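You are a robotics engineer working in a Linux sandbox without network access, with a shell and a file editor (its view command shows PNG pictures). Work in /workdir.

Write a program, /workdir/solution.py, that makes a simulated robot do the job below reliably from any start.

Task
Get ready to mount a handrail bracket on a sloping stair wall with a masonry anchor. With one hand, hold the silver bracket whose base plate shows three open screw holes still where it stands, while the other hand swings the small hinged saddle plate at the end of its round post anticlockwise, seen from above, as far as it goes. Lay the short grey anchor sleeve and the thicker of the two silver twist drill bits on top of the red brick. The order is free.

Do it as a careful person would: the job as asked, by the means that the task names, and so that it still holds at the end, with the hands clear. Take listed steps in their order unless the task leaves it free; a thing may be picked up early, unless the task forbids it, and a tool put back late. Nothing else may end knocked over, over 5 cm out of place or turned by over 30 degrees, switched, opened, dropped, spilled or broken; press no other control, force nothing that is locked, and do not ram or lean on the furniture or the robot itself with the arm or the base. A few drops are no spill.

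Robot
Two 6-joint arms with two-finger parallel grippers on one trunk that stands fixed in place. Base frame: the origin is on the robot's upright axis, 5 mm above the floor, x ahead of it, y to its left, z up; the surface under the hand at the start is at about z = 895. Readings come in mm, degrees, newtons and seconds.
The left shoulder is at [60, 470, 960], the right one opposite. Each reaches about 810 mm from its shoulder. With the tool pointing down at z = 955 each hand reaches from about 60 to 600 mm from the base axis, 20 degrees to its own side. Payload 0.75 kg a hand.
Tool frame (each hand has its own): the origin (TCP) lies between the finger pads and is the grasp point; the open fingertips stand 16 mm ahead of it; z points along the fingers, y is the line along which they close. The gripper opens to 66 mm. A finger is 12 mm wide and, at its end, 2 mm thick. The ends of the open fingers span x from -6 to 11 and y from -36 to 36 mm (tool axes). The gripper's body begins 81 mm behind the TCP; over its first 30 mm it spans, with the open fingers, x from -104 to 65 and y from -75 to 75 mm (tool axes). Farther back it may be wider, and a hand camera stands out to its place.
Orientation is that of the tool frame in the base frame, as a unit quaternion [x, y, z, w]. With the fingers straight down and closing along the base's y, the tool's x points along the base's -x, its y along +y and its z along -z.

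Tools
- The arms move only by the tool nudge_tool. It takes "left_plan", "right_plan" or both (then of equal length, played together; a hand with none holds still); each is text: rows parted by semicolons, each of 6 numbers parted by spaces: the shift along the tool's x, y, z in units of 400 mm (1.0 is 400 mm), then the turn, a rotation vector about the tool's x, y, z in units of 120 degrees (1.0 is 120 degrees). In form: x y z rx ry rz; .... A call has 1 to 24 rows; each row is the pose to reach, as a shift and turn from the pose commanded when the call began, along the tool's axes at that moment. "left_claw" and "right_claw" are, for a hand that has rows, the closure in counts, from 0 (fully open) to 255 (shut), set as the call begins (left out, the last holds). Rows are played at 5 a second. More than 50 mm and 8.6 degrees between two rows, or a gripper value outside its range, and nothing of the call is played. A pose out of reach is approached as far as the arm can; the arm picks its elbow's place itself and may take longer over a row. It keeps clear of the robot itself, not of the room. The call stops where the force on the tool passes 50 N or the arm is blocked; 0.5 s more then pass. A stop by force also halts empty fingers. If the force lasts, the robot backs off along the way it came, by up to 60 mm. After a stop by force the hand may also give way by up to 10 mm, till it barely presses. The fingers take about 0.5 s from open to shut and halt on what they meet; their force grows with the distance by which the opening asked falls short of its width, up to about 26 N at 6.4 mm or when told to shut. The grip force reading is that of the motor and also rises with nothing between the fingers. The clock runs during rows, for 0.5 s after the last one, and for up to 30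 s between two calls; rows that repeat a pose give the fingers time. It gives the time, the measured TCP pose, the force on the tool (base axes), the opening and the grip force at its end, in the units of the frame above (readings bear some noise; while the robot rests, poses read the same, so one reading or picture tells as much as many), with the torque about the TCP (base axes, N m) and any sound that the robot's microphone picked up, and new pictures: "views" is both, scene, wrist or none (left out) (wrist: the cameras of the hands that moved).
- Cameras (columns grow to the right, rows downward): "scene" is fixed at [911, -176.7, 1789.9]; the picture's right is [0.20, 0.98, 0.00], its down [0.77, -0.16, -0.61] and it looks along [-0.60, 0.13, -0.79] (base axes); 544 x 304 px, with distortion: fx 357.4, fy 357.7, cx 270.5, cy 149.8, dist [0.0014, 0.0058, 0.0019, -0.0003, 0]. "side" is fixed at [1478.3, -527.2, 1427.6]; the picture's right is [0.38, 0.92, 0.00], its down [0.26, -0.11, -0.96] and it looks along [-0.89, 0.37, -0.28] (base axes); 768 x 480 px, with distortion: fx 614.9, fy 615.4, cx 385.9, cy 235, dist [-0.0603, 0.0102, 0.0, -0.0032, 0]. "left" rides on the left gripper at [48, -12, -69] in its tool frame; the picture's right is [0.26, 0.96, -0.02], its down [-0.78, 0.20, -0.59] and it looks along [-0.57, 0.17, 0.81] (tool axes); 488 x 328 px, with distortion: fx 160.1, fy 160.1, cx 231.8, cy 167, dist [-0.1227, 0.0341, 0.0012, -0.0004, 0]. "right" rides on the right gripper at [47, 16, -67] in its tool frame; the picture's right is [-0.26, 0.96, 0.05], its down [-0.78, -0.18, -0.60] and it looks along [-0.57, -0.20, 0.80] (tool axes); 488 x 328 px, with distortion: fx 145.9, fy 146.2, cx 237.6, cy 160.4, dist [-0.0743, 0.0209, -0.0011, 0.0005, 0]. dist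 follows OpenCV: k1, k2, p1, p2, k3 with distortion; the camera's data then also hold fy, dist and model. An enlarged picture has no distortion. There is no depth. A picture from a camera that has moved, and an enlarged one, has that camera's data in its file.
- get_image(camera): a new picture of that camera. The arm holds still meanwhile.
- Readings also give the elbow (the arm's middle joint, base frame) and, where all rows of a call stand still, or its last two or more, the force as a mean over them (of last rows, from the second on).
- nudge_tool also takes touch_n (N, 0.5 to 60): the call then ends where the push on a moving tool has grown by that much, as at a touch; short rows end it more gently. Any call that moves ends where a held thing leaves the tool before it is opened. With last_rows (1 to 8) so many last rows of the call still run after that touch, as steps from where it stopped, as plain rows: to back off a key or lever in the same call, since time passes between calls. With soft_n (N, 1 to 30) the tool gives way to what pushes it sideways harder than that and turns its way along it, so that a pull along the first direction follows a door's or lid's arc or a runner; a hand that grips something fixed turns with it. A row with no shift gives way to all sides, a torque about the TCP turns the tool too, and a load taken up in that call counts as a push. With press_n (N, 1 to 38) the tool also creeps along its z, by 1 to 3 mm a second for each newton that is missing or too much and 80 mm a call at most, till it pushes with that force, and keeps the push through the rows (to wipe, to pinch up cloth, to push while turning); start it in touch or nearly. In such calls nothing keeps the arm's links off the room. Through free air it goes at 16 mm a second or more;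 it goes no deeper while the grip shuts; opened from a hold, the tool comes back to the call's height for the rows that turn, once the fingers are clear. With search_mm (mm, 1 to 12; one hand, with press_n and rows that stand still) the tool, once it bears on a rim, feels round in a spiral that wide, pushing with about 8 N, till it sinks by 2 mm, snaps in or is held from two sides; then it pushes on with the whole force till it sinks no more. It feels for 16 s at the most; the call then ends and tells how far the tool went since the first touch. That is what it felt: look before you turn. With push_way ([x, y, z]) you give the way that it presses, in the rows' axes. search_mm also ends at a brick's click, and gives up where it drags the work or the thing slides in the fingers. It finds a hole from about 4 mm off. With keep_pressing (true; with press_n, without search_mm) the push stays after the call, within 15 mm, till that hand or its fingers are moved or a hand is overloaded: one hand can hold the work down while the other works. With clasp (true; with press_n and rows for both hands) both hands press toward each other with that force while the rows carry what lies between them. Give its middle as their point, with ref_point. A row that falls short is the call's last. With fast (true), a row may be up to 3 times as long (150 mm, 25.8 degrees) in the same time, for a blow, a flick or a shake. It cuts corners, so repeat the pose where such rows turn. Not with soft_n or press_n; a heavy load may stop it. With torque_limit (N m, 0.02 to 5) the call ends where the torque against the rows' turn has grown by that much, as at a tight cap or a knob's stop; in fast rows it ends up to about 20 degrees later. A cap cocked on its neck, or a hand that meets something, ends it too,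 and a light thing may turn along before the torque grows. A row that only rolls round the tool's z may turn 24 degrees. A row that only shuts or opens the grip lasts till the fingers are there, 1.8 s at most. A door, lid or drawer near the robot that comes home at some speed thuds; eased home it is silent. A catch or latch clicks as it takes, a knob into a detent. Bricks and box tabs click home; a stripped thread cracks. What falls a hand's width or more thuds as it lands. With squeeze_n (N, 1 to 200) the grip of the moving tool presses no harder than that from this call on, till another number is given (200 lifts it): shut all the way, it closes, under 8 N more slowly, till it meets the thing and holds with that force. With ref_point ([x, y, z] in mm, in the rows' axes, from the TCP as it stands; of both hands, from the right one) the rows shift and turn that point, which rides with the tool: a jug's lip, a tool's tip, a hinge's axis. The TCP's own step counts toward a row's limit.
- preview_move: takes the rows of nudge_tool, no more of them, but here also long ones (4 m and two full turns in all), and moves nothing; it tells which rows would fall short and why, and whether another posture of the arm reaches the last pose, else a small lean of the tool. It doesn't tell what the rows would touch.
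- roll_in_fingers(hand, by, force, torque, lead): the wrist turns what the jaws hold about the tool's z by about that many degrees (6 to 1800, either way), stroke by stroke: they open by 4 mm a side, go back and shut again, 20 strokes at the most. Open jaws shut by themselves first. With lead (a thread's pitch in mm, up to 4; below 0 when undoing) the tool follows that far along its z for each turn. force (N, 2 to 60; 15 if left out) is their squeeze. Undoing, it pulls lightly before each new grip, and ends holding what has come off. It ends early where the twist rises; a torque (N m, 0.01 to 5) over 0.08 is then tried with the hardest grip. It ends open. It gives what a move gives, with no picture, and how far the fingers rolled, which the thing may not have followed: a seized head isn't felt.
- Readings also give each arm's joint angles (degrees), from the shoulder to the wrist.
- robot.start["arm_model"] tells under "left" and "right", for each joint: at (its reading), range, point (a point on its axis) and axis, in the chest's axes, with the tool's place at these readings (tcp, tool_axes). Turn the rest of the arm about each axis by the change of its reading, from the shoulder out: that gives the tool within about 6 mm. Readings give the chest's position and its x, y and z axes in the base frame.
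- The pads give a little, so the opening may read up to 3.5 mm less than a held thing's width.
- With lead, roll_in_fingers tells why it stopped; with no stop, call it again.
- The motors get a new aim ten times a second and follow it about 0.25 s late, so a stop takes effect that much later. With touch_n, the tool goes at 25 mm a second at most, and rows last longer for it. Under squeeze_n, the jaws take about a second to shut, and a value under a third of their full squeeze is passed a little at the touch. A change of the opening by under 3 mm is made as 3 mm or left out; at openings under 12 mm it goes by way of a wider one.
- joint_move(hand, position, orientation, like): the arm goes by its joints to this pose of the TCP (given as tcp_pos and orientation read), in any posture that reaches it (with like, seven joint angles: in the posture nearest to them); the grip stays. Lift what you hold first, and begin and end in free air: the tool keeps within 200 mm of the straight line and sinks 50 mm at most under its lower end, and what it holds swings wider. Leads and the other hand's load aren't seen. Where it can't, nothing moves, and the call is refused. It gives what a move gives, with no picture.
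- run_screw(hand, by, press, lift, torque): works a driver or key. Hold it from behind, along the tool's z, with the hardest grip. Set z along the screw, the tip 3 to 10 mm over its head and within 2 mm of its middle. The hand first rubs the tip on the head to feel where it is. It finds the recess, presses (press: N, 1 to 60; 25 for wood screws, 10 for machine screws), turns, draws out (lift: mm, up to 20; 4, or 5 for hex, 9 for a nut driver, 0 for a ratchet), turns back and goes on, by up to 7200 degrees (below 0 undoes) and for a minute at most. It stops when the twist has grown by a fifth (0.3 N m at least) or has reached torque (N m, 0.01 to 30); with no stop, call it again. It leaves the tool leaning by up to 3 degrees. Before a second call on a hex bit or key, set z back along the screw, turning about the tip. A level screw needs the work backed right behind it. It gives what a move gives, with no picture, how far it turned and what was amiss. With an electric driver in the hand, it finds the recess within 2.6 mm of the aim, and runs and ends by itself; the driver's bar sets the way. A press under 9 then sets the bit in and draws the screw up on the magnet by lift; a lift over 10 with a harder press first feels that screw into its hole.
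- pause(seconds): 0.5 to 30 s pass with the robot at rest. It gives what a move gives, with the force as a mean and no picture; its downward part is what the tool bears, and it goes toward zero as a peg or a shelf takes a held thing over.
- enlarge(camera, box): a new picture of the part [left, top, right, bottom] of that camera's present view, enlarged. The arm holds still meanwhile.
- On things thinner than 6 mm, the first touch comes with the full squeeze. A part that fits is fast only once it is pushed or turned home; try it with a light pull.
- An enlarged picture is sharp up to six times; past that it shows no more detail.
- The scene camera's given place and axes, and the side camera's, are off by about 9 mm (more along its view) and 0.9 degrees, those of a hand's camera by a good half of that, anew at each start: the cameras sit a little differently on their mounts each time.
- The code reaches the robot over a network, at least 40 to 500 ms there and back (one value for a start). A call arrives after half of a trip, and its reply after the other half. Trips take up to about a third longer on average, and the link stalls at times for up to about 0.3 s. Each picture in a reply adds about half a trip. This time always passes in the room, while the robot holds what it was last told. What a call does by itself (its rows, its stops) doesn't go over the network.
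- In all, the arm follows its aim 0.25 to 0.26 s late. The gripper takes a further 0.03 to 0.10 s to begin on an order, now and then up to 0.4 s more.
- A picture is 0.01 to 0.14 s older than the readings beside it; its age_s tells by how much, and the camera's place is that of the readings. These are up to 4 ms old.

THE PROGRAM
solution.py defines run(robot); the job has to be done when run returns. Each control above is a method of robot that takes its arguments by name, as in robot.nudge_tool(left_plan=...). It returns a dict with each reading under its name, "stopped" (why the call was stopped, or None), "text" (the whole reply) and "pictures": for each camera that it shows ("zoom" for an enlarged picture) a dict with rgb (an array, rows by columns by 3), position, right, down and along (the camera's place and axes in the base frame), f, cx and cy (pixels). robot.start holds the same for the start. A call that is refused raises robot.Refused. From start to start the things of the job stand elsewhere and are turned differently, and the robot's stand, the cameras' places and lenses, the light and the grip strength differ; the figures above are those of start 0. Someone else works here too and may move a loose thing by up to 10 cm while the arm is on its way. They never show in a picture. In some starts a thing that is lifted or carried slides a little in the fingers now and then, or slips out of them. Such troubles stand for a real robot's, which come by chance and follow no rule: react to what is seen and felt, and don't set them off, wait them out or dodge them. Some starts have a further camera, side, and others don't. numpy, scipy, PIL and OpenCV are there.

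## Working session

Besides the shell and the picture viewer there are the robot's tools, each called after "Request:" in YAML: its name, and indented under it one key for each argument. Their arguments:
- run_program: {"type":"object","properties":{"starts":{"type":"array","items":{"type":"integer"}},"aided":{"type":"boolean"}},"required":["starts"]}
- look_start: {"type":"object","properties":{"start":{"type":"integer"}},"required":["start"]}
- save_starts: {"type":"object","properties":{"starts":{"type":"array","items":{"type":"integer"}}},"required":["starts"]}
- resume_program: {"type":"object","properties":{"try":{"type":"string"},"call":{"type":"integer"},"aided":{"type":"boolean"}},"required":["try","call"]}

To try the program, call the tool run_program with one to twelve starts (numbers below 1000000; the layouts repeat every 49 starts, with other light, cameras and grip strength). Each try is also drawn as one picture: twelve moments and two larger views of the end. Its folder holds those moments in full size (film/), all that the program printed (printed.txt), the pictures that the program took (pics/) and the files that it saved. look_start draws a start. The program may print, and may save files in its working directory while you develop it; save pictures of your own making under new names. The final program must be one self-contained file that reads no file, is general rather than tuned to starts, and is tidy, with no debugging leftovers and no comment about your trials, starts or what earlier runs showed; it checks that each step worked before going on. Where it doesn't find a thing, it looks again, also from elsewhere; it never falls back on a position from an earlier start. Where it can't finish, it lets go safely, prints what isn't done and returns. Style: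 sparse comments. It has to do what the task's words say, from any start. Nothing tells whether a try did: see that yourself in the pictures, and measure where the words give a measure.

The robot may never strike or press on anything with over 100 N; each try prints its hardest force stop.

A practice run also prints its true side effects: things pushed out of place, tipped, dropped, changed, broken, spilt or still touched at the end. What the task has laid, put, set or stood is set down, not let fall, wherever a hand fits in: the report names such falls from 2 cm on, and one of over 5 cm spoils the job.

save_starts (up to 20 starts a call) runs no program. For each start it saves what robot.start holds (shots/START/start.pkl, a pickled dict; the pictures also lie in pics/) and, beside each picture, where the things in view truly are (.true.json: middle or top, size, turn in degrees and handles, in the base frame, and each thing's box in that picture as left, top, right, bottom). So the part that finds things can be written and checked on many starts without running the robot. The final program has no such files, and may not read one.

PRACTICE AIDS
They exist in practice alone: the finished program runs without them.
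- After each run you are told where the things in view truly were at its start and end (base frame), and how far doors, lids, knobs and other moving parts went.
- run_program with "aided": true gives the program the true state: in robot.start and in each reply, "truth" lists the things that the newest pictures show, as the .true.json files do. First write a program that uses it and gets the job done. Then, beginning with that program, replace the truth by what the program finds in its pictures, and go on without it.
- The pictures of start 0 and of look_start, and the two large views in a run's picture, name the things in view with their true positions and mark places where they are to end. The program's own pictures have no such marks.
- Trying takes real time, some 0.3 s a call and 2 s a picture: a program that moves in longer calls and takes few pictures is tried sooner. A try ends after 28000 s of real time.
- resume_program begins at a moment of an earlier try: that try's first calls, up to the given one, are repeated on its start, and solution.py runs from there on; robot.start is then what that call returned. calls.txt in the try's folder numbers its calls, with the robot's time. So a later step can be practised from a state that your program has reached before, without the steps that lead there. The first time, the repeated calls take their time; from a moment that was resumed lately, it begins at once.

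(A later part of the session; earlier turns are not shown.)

```bash
cd /workdir && python3 -c "
from PIL import Image, ImageDraw
names=['136','138','144','146','147','150','151','155','157']
W=Image.new('RGB',(1260,900))
for i,n in enumerate(names):
    im=Image.open(f'runs/056_start409/pics/{n}_zoom.png').convert('RGB'); im.thumbnail((420,300))
    ImageDraw.Draw(im).text((4,4),n,fill='blue')
    W.paste(im,(420*(i%3),300*(i//3)))
W.save('/tmp/m409.png')
"; sed -n 1100,1622p solution.py
```

```text
    """Grips on the post, far enough ahead of the upright that no fingertip pries at it."""
    for facing, lean, tilt in product((1, -1), range(-12, 61, 12), range(-66, 67, 6)):
        spot = BRACKET.pivot * Z + (11 + 10 / np.cos(np.radians(lean)) + abs(tilt) / 20) * X
        hold = Pose.putting(PADS, spot, attitude(90 - 90 * facing, facing * lean, tilt))
        pose = bracket @ hold
        cost = 3 * arm.linkage.strain(backed(pose, 50, 45), backed(pose, 30, 20), pose)
        if cost < np.inf:
            cost += (min(facing * lean, 0) / 28) ** 2 + (tilt / 45) ** 2 + ((lean - 40) / 50) ** 2
            yield cost + crowding(lowest(hold), 15, 50) + hindrance(pose, hand_solids(FULL_OPENING)), hold


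@dataclass
class Twist:
    """A pinch on the faces of the saddle's rim. Shutting the jaws brings the saddle round to the first angle."""
    pinch: Pose
    first: float

    def at(self, angle, deeper=0.0):
        pose = BRACKET.saddle(angle) @ backed(self.pinch, -deeper)
        return Pose.putting(PADS, pose(PADS), about_z(max(self.first - angle, 0)) @ pose.axes)

    def sweep(self, count):
        return [self.at(angle) for angle in np.linspace(self.first, BRACKET.stop + OVERTURN, count)]


def twists(arm, bracket, hindrance):
    """The fingers point at the post's axis and stop just short of the hinge."""
    for facing, lean, tilt, ahead in product((1, -1), range(-34, 55, 8), range(16, 41, 6), (0, 12, 24)):
        axes = attitude(90 * facing, lean, facing * tilt)
        y, z = -9.2 * unit(axes[1:, 2])
        twist = Twist(Pose.putting(TIP, BRACKET.rail + [-np.sqrt(21 ** 2 - z ** 2), y, z], axes), bracket.angle + ahead)
        poses = [bracket.pose @ pose for pose in twist.sweep(5)]
        cost = 3 * arm.linkage.strain(backed(poses[0], 45, 25), *poses, backed(poses[-1], 32, 10))
        if cost < np.inf and twist.first <= max(bracket.angle, BRACKET.stop):
            cost += ((tilt - 8 - 2.3 * z) / 8) ** 2 + ((lean - 20) / 50) ** 2 + ahead / 24
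            cost += crowding(lowest(twist.at(0)), 15, 50)
            cost += min(arm.linkage.strain(bracket.pose @ twist.at(BRACKET.stop + 24)), 2)
            yield cost + max(hindrance(pose, hand_solids(RIM_OPENING)) for pose in poses[::4]), twist


def plan_swing(arms, bracket, hindrance):
    """Holder, hold, turner and twist. A bracket that seems just out of reach from afar is taken to be a little nearer."""
    def between(choice):
        _, hold, _, twist = choice
        cost = 0
        for pose in twist.sweep(2):
            cost += crowding(clearance(hold, HAND_BODY, pose, HAND_BODY), 15, 45)
            cost += crowding(clearance(hold, hand_solids(16), pose, hand_solids(RIM_OPENING)), 6, 16) if cost < np.inf else 0
        return cost

    inwards = unit(max((arm.linkage.shoulder - bracket.pose.place for arm in arms), key=size) * [1, 1, 0])
    for nearer in range(0, 49, 12):
        guess = replace(bracket, pose=bracket.pose.moved(nearer * inwards))
        options = [(a + b, (holder, hold, turner, twist)) for holder, turner in (arms, arms[::-1]) for (a, hold), (b, twist)
                   in product(holds(holder, guess.pose, hindrance), twists(turner, guess, hindrance))]
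        if plan := cheapest(options, between)[1]:
            return plan
    raise Hopeless('it is not within reach of both hands')


@lru_cache(maxsize=None)
def pinch(course, lean, tilt):
    """The hand on a rod that lies along the course at the origin, its fingertips down on the surface."""
    axes = attitude(course, lean, tilt)
    return Pose.putting(TIP, 5 * abs(axes[2, 0]) * Z, axes)


@lru_cache(maxsize=None)
def layings(rod):
    """Places, courses and tilts on the brick, with their costs. From a hand that is tilted more, a rod rolls away."""
    options = []
    for x, y, course, tilt in product(range(-66, 67, 12), range(-27, 28, 9), range(0, 360, 15), range(-24, 25, 12)):
        span = rod.radius * np.abs(about_z(course)[:2, 0])
        overhang, past_middle = max(0, *(np.abs([x, y]) + span - [92, 38])), max(0, span[0] + 4 - abs(x))
        cost = size([x / 40, y / 13, tilt / 18, overhang / 9, past_middle / 15]) ** 2
        options.append((cost, (np.array([x, y, BRICK.height]), course, tilt)))
    return options


def plan_laying(arm, rod, lean, brick, hindrance, taken):
    """The cost of laying a rod on the brick, clear of the rods on it, and the hand's pose for that."""
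    def hand_at(spot, course, tilt):
        return pinch(course, lean, tilt).moved(spot)

    def further(choice):
        (spot, course, _), hand = choice, hand_at(*choice)
        cost = 3 * arm.linkage.strain((brick @ hand).moved(20 * Z))
        for other in taken if cost < np.inf else ():
            cost += 4 * crowding(clearance(Pose(spot, about_z(course)), rod.solids, *other), 3, 33)
            cost += crowding(clearance(hand, fingers(18), *other), 5, 18)
        return cost + hindrance(brick @ hand, HAND_BODY) if cost < np.inf else cost

    cost, choice = cheapest(layings(rod), further)
    return cost, choice and hand_at(*choice)


@dataclass
class Pick:
    """A pinch on a rod and the lean to lay it with: on the brick, or on the bench for a next arm to take it on."""
    arm: Arm
    hand: Pose
    lean: float
    next_arm: Arm = None


def plan_pick(arms, rod, place, brick, hindrance, taken):
    """The lean for the laying is best near that of the pinch, so that the rod comes down level."""
    @lru_cache(maxsize=None)
    def laying(arm, lean):
        return plan_laying(arm, rod, lean, brick, hindrance, taken)[0]

    def direct(arm, lean):
        leans = [(((later - lean) / 18) ** 2, later) for later in range(-54, 55, 6) if abs(later - lean) < 45]
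        return cheapest(leans, lambda later: laying(arm, later))

    def sequel(pick):
        cost, lean = direct(pick.arm, pick.lean)
        return (cost, replace(pick, lean=lean)) if cost <= relay else (relay, replace(pick, next_arm=nearest))

    nearest = min(arms, key=lambda arm: size(arm.linkage.shoulder - brick.place))
    relay, options = 4 + direct(nearest, HANDY_LEAN)[0], []
    for arm, course, lean, tilt in product(arms, (0, 180), range(-42, 37, 6), range(-25, 26, 5)):
        hand = pinch(course, lean, tilt)
        cost = 3 * arm.linkage.strain(backed(place @ hand, 0, 36), place @ hand) + ((lean - 10) / 30) ** 2 + (tilt / 6) ** 2
        options.append((cost + crowding(lowest(hand), 14 * (lean > 0), 30), Pick(arm, hand, lean)))
    _, pick = cheapest(options, lambda one: hindrance(place @ one.hand, hand_solids(rod.width + 10)) + sequel(one)[0])
    if pick is None:
        raise Hopeless('no hand can take it to the brick')
    return sequel(pick)[1]


def plan_relay(pick, spots, hindrance):
    """The hand's pose for putting a rod down on one of the spots, pointing at the next arm's shoulder."""
    options = []
    for spot, course in product(spots, (0, 180)):
        place = Pose(spot, about_z(heading(pick.next_arm.linkage.shoulder - spot)))
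        poses = place @ pinch(course, pick.lean, 0), place @ pinch(0, HANDY_LEAN, 0)
        strains = [arm.linkage.strain(pose.moved(60 * Z), pose) for arm, pose in zip((pick.arm, pick.next_arm), poses)]
        options.append((3 * sum(strains), poses))
    _, poses = cheapest(options, lambda both: sum(hindrance(pose, hand_solids(FULL_OPENING)) for pose in both))
    if poses is None:
        raise Trouble('the bench has no bare place to pass it on')
    return poses[0]


# The job

class Job:
    bench = [(x, y) for y in (0, 240, -240, 480, -480) for x in (400, 560)]
    attempts = 6

    def __init__(self, robot):
        self.cell = Cell(robot)
        self.troubles = (Trouble, robot.Refused)
        self.table = 895.0
        self.known = {}
        self.swung = False
        self.left_at, self.laid = {}, {}
        self.goes, self.failures, self.decoys = Counter(), [], ()

    # Looking

    def obstacles(self, but):
        return [(seen.pose, shape.solids) for shape, seen in self.known.items() if shape.bulky and shape is not but]

    def scan(self, camera, shape, centre, reach, height):
        """The thing within reach of a place, however it is turned, or None."""
        blockers = [(pose, solids, 3) for pose, solids in self.obstacles(shape) if camera is self.cell and shape.bulky]
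        view = camera.view(around(centre + shape.middle, reach + shape.radius, shape.middle[2]), shape.detail, blockers)
        guess = Sighting(Pose(centre), on_red=centre[2] > self.table + BRICK.height / 2, decoys=self.decoys)
        seen = view and shape.find(view, guess, reach, 180, height)
        return replace(seen, pose=seen.pose.level()) if seen and shape.confirms(view, seen) else None

    def spots(self, near):
        return sorted((np.array([x, y, self.table]) for x, y in self.bench), key=lambda spot: size((spot - near)[:2]))

    def bare_spots(self, centre):
        """Places about a centre where the bench is light and empty for a hand's width."""
        self.clear_away()
        view = self.cell.view(around(centre, 300), 0.7)
        spots = centre + np.array(list(product(range(-240, 241, 20), range(-240, 241, 20), [0])))
        patch = np.array([point for point in product(range(-45, 46, 3), range(-45, 46, 3), [0]) if size(point) <= 45])
        return spots[sample(view.grey, view.project(spots[:, None] + patch)).min(1) > 150] if view else []

    def hover(self, arm, centre):
        """Aim a hand's camera at a part of the bench from high above it, if the arm reaches."""
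        self.park(self.cell.other(arm))
        for lean in range(0, -50, -6):
            axes = attitude(heading(arm.linkage.shoulder - centre), lean)
            gaze = axes @ about_y(-16) @ Z
            pose = Pose.putting(LENS, centre + gaze * (self.table + 350 - centre[2]) / gaze[2], axes)
            if arm.linkage.strain(pose) < 1:
                self.travel(arm, pose)
                return True
        return False

    def calibrate(self):
        """Fingertips do not show against dark things, so move on until they do."""
        for arm in [arm for arm in self.cell.arms if not arm.calibrate()]:
            for spot in self.spots(arm.linkage.shoulder / 2):
                with suppress(*self.troubles):
                    if self.hover(arm, spot) and arm.calibrate():
                        break

    def look_out(self, shape, centre):
        arm = min(self.cell.arms, key=lambda one: size(one.linkage.shoulder - centre))
        return self.scan(arm, shape, centre, 160, 8) if self.hover(arm, centre) else None

    def survey(self, shape, overview=True):
        """Find a thing on the bench with the scene camera, else from one lookout after another."""
        if shape.bulky:
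            likely, spots = [], self.spots(400 * X)
            areas = [(np.array([500, y, self.table]), 270, 1) for y in (50, -450, 550)]
        else:
            likely = ([self.left_at[shape]] if shape in self.left_at else []) + [self.known[BRICK].pose.place - 140 * X]
            likely = [np.r_[place[:2], self.table] for place in likely]
            spots = likely + self.spots(likely[0])
            areas = [(place, 130, 8) for place in likely]
        overviews = (self.scan(self.cell, shape, *area) for area in areas if overview)
        for seen in chain(overviews, (self.look_out(shape, spot) for spot in spots)):
            if seen and (seen.score > 0.8 or shape.bulky or any(size(seen.pose.place - place) < 200 for place in likely)):
                self.known[shape] = seen
                return seen
        raise Hopeless(f'the {shape.name} is nowhere in sight')

    def sight(self, arm, shape, guess, reach):
        """The thing as this hand's camera sees it, within reach of the guess."""
        view = arm.view(around(guess.pose(shape.middle), shape.radius + reach + 15, shape.middle[2] + 8), shape.detail)
        seen = view and shape.find(view, guess, reach, 4 + reach / 3, min(3 + reach / 5, 10))
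        if not seen or seen.score < shape.least_score:
            self.decoys += (guess.pose.place,)
            raise Trouble(f'the {arm.side} hand does not see the {shape.name} where it was')
        return seen

    def align_scene(self, bracket):
        """Make the scene camera and the table's height agree with what a hand has seen from close by."""
        seen = self.scan(self.cell, BRACKET, bracket.place, 70, 1)
        if seen:
            self.cell.scene_error = self.cell.scene_error + bracket.place - seen.pose.place
        self.table = bracket.place[2]
        self.known[BRACKET] = Sighting(bracket)

    # Moving

    def hindrance(self, shape):
        """The cost of a hand's pose at this thing: for being near others, and for having failed before."""
        def cost(pose, solids):
            gaps = [clearance(pose, solids, *obstacle) for obstacle in self.obstacles(shape)]
            repeats = sum(size(turn_of(pose.axes @ axes.T)) < 14 for thing, axes in self.failures if thing is shape)
            return 0.7 * repeats + 8 * sum(crowding(gap, -8, 24) for gap in gaps)
        return cost

    def travel(self, arm, goal, height=210):
        """Go over the clutter to a pose above the work."""
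        for level in (height, 170, 130, 0):
            aloft = [pose.moved(max(self.table + min(level, height) - pose(TIP)[2], 0) * Z) for pose in (arm.pose, goal)]
            way = [arm.linkage.eased(pose) for pose in aloft + [goal]]
            if all(arm.path(a, b, 25) is not None for a, b in zip([arm.pose] + way, way)):
                for pose in way:
                    if not arm.near(pose, TIP, 10):
                        arm.go(pose, aloft=True)
                return
        raise Trouble(f'the {arm.side} arm finds no way to its goal')

    def park(self, arm):
        """Wait aloft, where the hand hides little of the bench from the scene camera."""
        def hidden(pose):
            spots, eye = pose.local(np.array(self.spots(480 * X)[:6])), pose.local(self.cell.scene.eye)
            return sum(solid.hides(spots, eye, 30).sum() for solid in HAND_BODY)

        above = np.r_[arm.linkage.shoulder[:2], self.table + 300]
        ways = np.array([[190, -0.3 * above[1], 0], [235, 0, 0]])
        goal = min((Pose.putting(TIP, above + way, attitude(heading(-way), 0)) for way in ways), key=hidden)
        if size(arm.pose(TIP) - goal(TIP)) > 40:
            try:
                self.travel(arm, goal)
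            except self.troubles:
                arm.swing_to(goal)

    def withdraw(self, arm):
        """Let go, back off from the work and park."""
        with suppress(*self.troubles):
            arm.release()
            if arm.pose(TIP)[2] < self.table + 100:
                arm.lift(8)
                arm.go(backed(arm.pose, 32, 3), 10)
        with suppress(*self.troubles):
            self.park(arm)
            if arm.opening < FULL_OPENING - 1:
                arm.grip(FULL_OPENING)

    def clear_away(self):
        for arm in self.cell.arms:
            self.withdraw(arm)

    def close_in(self, arm, shape, seen, hand, stages):
        """Approach a pose on a thing, looking again at each stage."""
        for back, rise, reach in stages:
            arm.settle(backed(seen.pose @ hand, back, rise), tolerance=1 + (back + rise) / 12)
            seen = self.sight(arm, shape, seen, reach)
        return seen

    # The saddle

    def swing_saddle(self, overview):
        self.survey(BRICK)
        bracket = self.survey(BRACKET, overview)
        holder, hold, turner, twist = plan_swing(self.cell.arms, bracket, self.hindrance(BRACKET))
        self.park(turner)
        self.travel(holder, backed(bracket.pose @ hold, 50, 45))
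        seen = self.sight(holder, BRACKET, bracket, 65)
        seen = self.close_in(holder, BRACKET, seen, hold, [(34, 16, 15), (12, 2, 8), (0, 0, 6)])
        holder.settle(seen.pose @ hold, PADS, 0.8)
        holder.clasp(POST_LOAD)
        holder.bear_down()
        home, seen = holder.pose, replace(seen, pose=seen.pose.level())
        try:
            self.turn_saddle(holder, turner, twist, seen)
        finally:
            self.withdraw(turner)
            holder.settle(home, PADS, 2.5)
            angle = self.put_back(holder, hold, seen).angle
        self.withdraw(holder)
        self.align_scene(seen.pose)
        if angle < BRACKET.stop - 6:
            raise Trouble('the saddle has not stayed at its stop')
        self.swung = True

    def put_back(self, holder, hold, before):
        """Let go of the bracket and look at it; move it back if it has shifted in the hand."""
        ends = np.array([X, -X]) * 50
        for _ in range(2):
            holder.release()
            seen = self.sight(holder, BRACKET, replace(before, angle=BRACKET.stop), 40)
            if max(map(size, seen.pose.level()(ends) - before.pose(ends))) < 5:
                break
            with suppress(*self.troubles):
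                holder.settle(seen.pose.level() @ hold, PADS, 1)
                holder.clasp(POST_LOAD)
                holder.settle(before.pose @ hold, PADS, 1)
        return seen

    def turn_saddle(self, holder, turner, twist, seen):
        """Turn past the stop by the give of pads and wrists, and again by more if the saddle is seen short of it."""
        held = Bracket(seen.pose.inverse() @ holder.pose)
        self.travel(turner, backed(seen.pose @ twist.at(seen.angle), 45, 25))
        seen = self.sight(turner, held, seen, 35)
        turner.grip(RIM_OPENING + 16, 1)
        seen = self.close_in(turner, held, seen, twist.at(seen.angle), [(24, 12, 15)])
        extras, deeper = [4, 10, 14, 18], 0.0
        while seen.angle < BRACKET.stop - 2.5:
            if not extras:
                raise Trouble('the saddle is short of its stop')
            holder.check_hold()
            turner.grip(RIM_OPENING, 1)
            hand, swing = twist.at(seen.angle, deeper), BRACKET.stop - max(seen.angle, twist.first)
            seen = self.close_in(turner, held, seen, hand, [(13, 6, 10), (5, 2, 6)])
            turner.settle(seen.pose @ hand, TIP, 0.8)
            with suppress(Trouble):
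                self.stroke(holder, turner, seen.pose @ BRACKET.saddle(0), swing, extras.pop(0))
            # Empty jaws have missed or lost the rim; wide ones have caught the hinge below it.
            if turner.opening <= RIM_LOAD.thinnest:
                deeper, turner.load = deeper + 2.5, None
            elif turner.opening >= RIM_LOAD.thickest:
                deeper -= 2
            turner.release()
            turner.go(backed(turner.pose, 16, 9), 10)
            turner.grip(RIM_OPENING + 16, 1)
            seen = self.sight(turner, held, replace(seen, angle=BRACKET.stop), 15)

    @staticmethod
    def stroke(holder, turner, hinge, swing, extra):
        """Pinch the rim and turn it about the hinge, giving way where the holder is pushed aside."""
        home = holder.pose(PADS)
        turner.clasp(RIM_LOAD)
        hand, goal, swinging = hinge.inverse() @ turner.pose, turner.pose, turner.opening
        # A bracket that is held aslant from its right would pivot between the pads, unless braced.
        slant = unit(holder.pose.axes[:, 2] @ hinge.axes * [0, 1, 1])
        brace = hinge.axes @ slant * -7 * ramp(slant[1], 0.3, 0.7)
        turned, end = 0.0, swing + OVERTURN
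        while turned < end - 0.5:
            give = 0.7 * (home - holder.pose(PADS)) + (0.75 * (turner.pose(TIP) - goal(TIP)) if turned else brace)
            turned = min(turned + 9.5, end)
            goal = hinge @ Pose(axes=about_z(turned)) @ hand
            turner.go(goal.moved(give))
            turner.check_hold()
            # A stiff hinge wedges the jaws apart as it lags behind them, and its stop wedges them further.
            swinging = turner.opening if turned < max(swing, 10) else swinging
            end = swing + OVERTURN + 10 * ramp(swinging, 2, 4) + extra * ramp(turner.opening - swinging, 0.8, 0.3)

    # The rods

    def check_laid(self, rod):
        top = self.survey(BRICK).pose(BRICK.height * Z)
        seen = self.scan(self.cell, rod, top, 100, 8)
        if not seen and size(self.left_at[rod] - top) < BRICK.radius:
            seen = self.look_out(rod, top)
        if seen:
            self.laid[rod] = seen.pose

    def lay(self, rod, overview):
        brick = self.survey(BRICK)
        taken = [(brick.pose.inverse() @ pose, other.solids) for other, pose in self.laid.items()]
        pick, relay, seen = self.approach(rod, self.survey(rod, overview), brick, taken)
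        arm = pick.arm
        self.pick(arm, rod, seen, pick.hand)
        on_bench = relay or arm.pose
        try:
            arm.lift(20)
            if not relay:
                self.carry(arm, rod, pick.lean, pick.hand, brick, taken)
        finally:
            if arm.holds:
                self.travel(arm, on_bench.moved(40 * Z), BRICK.height + 50)
                arm.set_down(on_bench)
            self.left_at[rod] = arm.pose(TIP)

    def approach(self, rod, seen, brick, taken):
        """Bring a hand over the rod; plan anew if from there it is seen to be more in the way of other things."""
        hindrance = self.hindrance(rod)
        for _ in range(3):
            pick = plan_pick(self.cell.arms, rod, seen.pose, brick.pose, hindrance, taken)
            relay = pick.next_arm and plan_relay(pick, self.bare_spots(seen.pose.place), hindrance)
            self.park(self.cell.other(pick.arm))
            self.travel(pick.arm, backed(seen.pose @ pick.hand, 60, 40))
            guess, seen = seen, self.sight(pick.arm, rod, seen, 50)
            planned, found = (hindrance(one.pose @ pick.hand, hand_solids(rod.width + 10)) for one in (guess, seen))
            if found < planned + 4:
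                return pick, relay, seen
        raise Trouble('the fingers have no room beside it')

    def pick(self, arm, rod, seen, hand):
        """A wrong guess of the bench's height shifts the rod along the line of sight, so feel for it and look again."""
        hand = hand.moved(seen.roomiest)
        arm.grip(42, 1)
        seen = self.close_in(arm, rod, seen, hand.moved(-30 * hand.axes[1, 2] * Y), [(20, 38, 15), (0, 36, 8)])
        for _ in range(3):
            rise = self.straddle(arm, rod, seen.pose @ hand)
            if abs(rise) < 3.5:
                break
            seen = replace(seen, pose=seen.pose.moved(rise * Z))
            arm.lift(22)
            arm.grip(42, 1)
            seen = self.sight(arm, rod, seen, 15)
            arm.settle(backed(seen.pose @ hand, 0, 25), tolerance=4)
        else:
            raise Trouble('the fingertips do not come down on the bench')
        # Tilted jaws leave the bench as they shut.
        arm.grip(rod.width + 4.5, 1)
        arm.touch_down(arm.pose)
        arm.clasp(Load(rod.width - 4, rod.width + 3, rod.width + 6))

    @staticmethod
    def straddle(arm, rod, goal):
        """Set the fingertips down on both sides of a rod; gives how much higher the bench is than thought."""
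        arm.grip(rod.width + 9, 1)
        arm.touch_down(goal)
        return (arm.pose(TIP) - goal(TIP))[2] - arm.opening / 2 * abs(goal.axes[2, 1])

    def carry(self, arm, rod, lean, grip, brick, taken):
        """The brick may have been moved meanwhile; the hand hides much of it, so either camera may vouch for it."""
        for _ in range(3):
            _, hand = plan_laying(arm, rod, lean, brick.pose, self.hindrance(rod), taken)
            if hand is None:
                break
            dip = rod.radius * abs((hand @ grip.inverse()).axes[2, 0])
            self.travel(arm, backed(brick.pose @ hand, 0, 38 + dip / 2), BRICK.height + 38 + dip / 2)
            arm.check_hold()
            middle = brick.pose(BRICK.middle)
            view = self.cell.view(around(middle, BRICK.radius + 115, 40), BRICK.detail)
            afar = BRICK.find(view, brick, 115, 45, 1) if view else Sighting(brick.pose)
            moved = size(afar.pose.level()(hand.place) - brick.pose(hand.place)) > 15
            if moved and afar.score > BRICK.least_score:
                brick = replace(afar, pose=afar.pose.level())
                continue
            rods = [(arm.pose @ grip.inverse(), rod.solids, 7)] + [(brick.pose @ pose, solids, 12) for pose, solids in taken]
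            near = BRICK.adjusted(arm.view(around(middle, BRICK.radius, 40), BRICK.detail, rods), brick)
            if near.score > 0.7 * BRICK.least_score:
                return arm.set_down(near.pose @ hand, dip)
            if not moved and afar.score > BRICK.least_score / 3:
                return arm.set_down(brick.pose @ hand, dip)
        raise Trouble(f'the {arm.side} hand does not get to the brick')

    # The whole

    def attempt(self, shape):
        self.goes[shape] += 1
        overview = self.goes[shape] % 3 > 0
        try:
            if shape is BRACKET:
                self.swing_saddle(overview)
            else:
                self.lay(shape, overview)
        except self.troubles as trouble:
            print(f'{shape.name}: {trouble}')
            self.failures += [(shape, arm.pose.axes) for arm in self.cell.arms]
            self.goes[shape] += 2 * isinstance(trouble, Hopeless)
        self.clear_away()

    def undone(self):
        self.laid = {}
        for rod in self.left_at:
            with suppress(*self.troubles):
                self.check_laid(rod)
            self.clear_away()
        return [BRACKET] * (not self.swung) + [rod for rod in (BIT, SLEEVE) if rod not in self.laid]

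    def work(self):
        """Do what can be done; gives the things that are left."""
        self.calibrate()
        self.clear_away()
        while True:
            undone = self.undone()
            hopeful = [shape for shape in undone if self.goes[shape] < self.attempts]
            if not hopeful:
                return undone
            self.attempt(hopeful[0])


def run(robot):
    for shape in Job(robot).work():
        print('Not done:', 'the saddle is not at its stop' if shape is BRACKET else f'the {shape.name} is not on the brick')
```

View /tmp/m409.png

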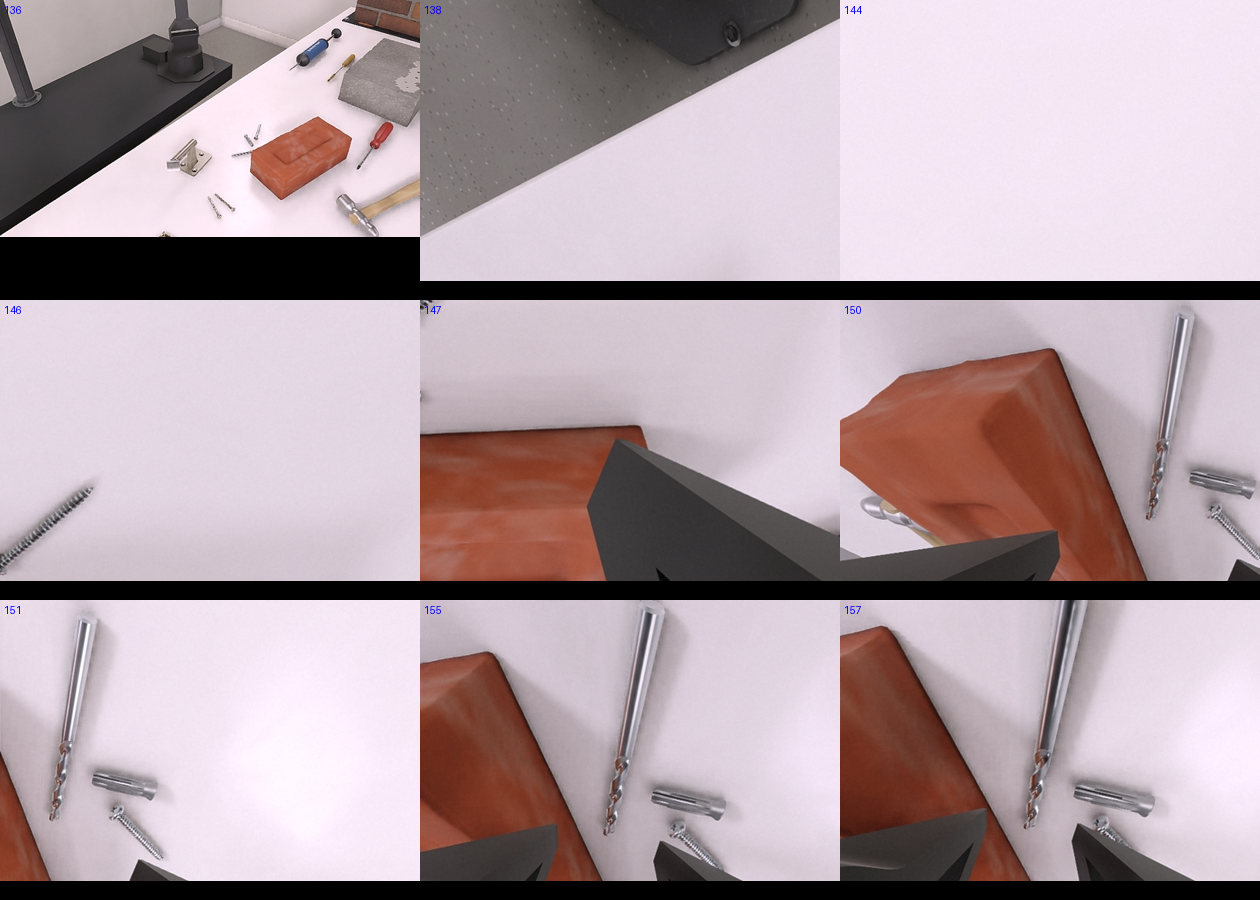

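```bash
cd /workdir && python3 -c "
from PIL import Image, ImageDraw
names=['099','100','101','102','123','124','125','126']
W=Image.new('RGB',(1360,470))
for i,n in enumerate(names):
    im=Image.open(f'runs/056_start409/pics/{n}_zoom.png').convert('RGB'); im.thumbnail((338,233))
    ImageDraw.Draw(im).text((4,4),n,fill='blue')
    W.paste(im,(340*(i%4),235*(i//4)))
W.save('/tmp/m409b.png')
import glob
W=Image.new('RGB',(1440,1080))
for i,s in enumerate(range(402,412)):
    f=sorted(glob.glob(f'runs/056_start{s}/film/*.png'))[-1]
    im=Image.open(f).convert('RGB'); im.thumbnail((480,270))
    ImageDraw.Draw(im).text((4,4),str(s),fill='yellow')
    W.paste(im,(480*(i%3),270*(i//3)))
W.save('/tmp/ends.png')
"; cmp solution.py runs/056_start409/solution.py && echo same && cp solution.py good_056.py
```

```text
same
```

View /tmp/m409b.png

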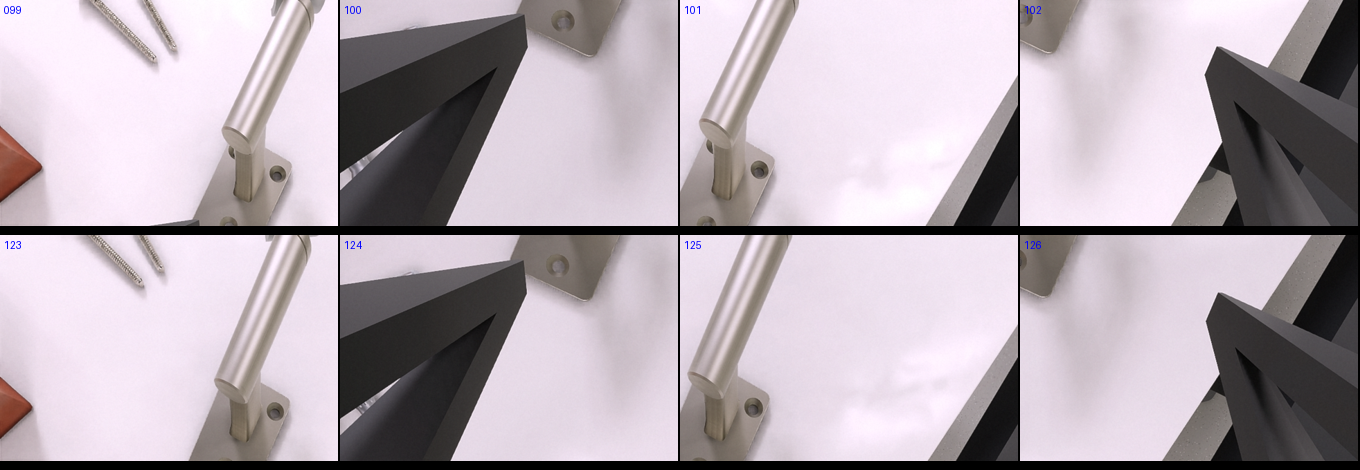

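View /tmp/ends.png

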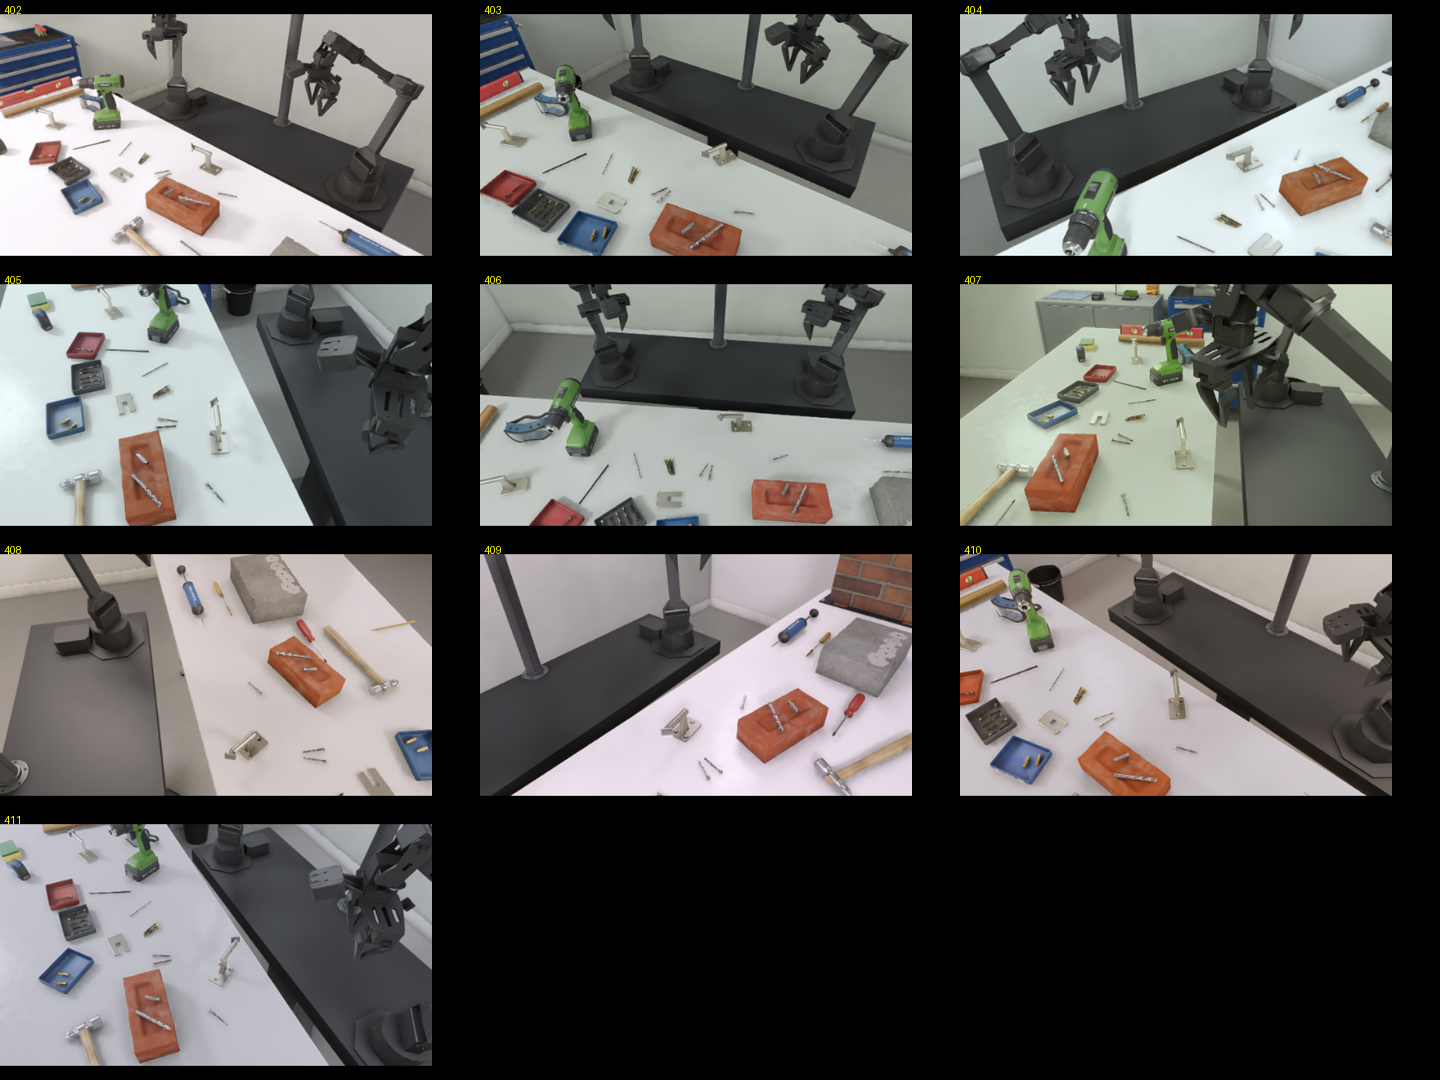

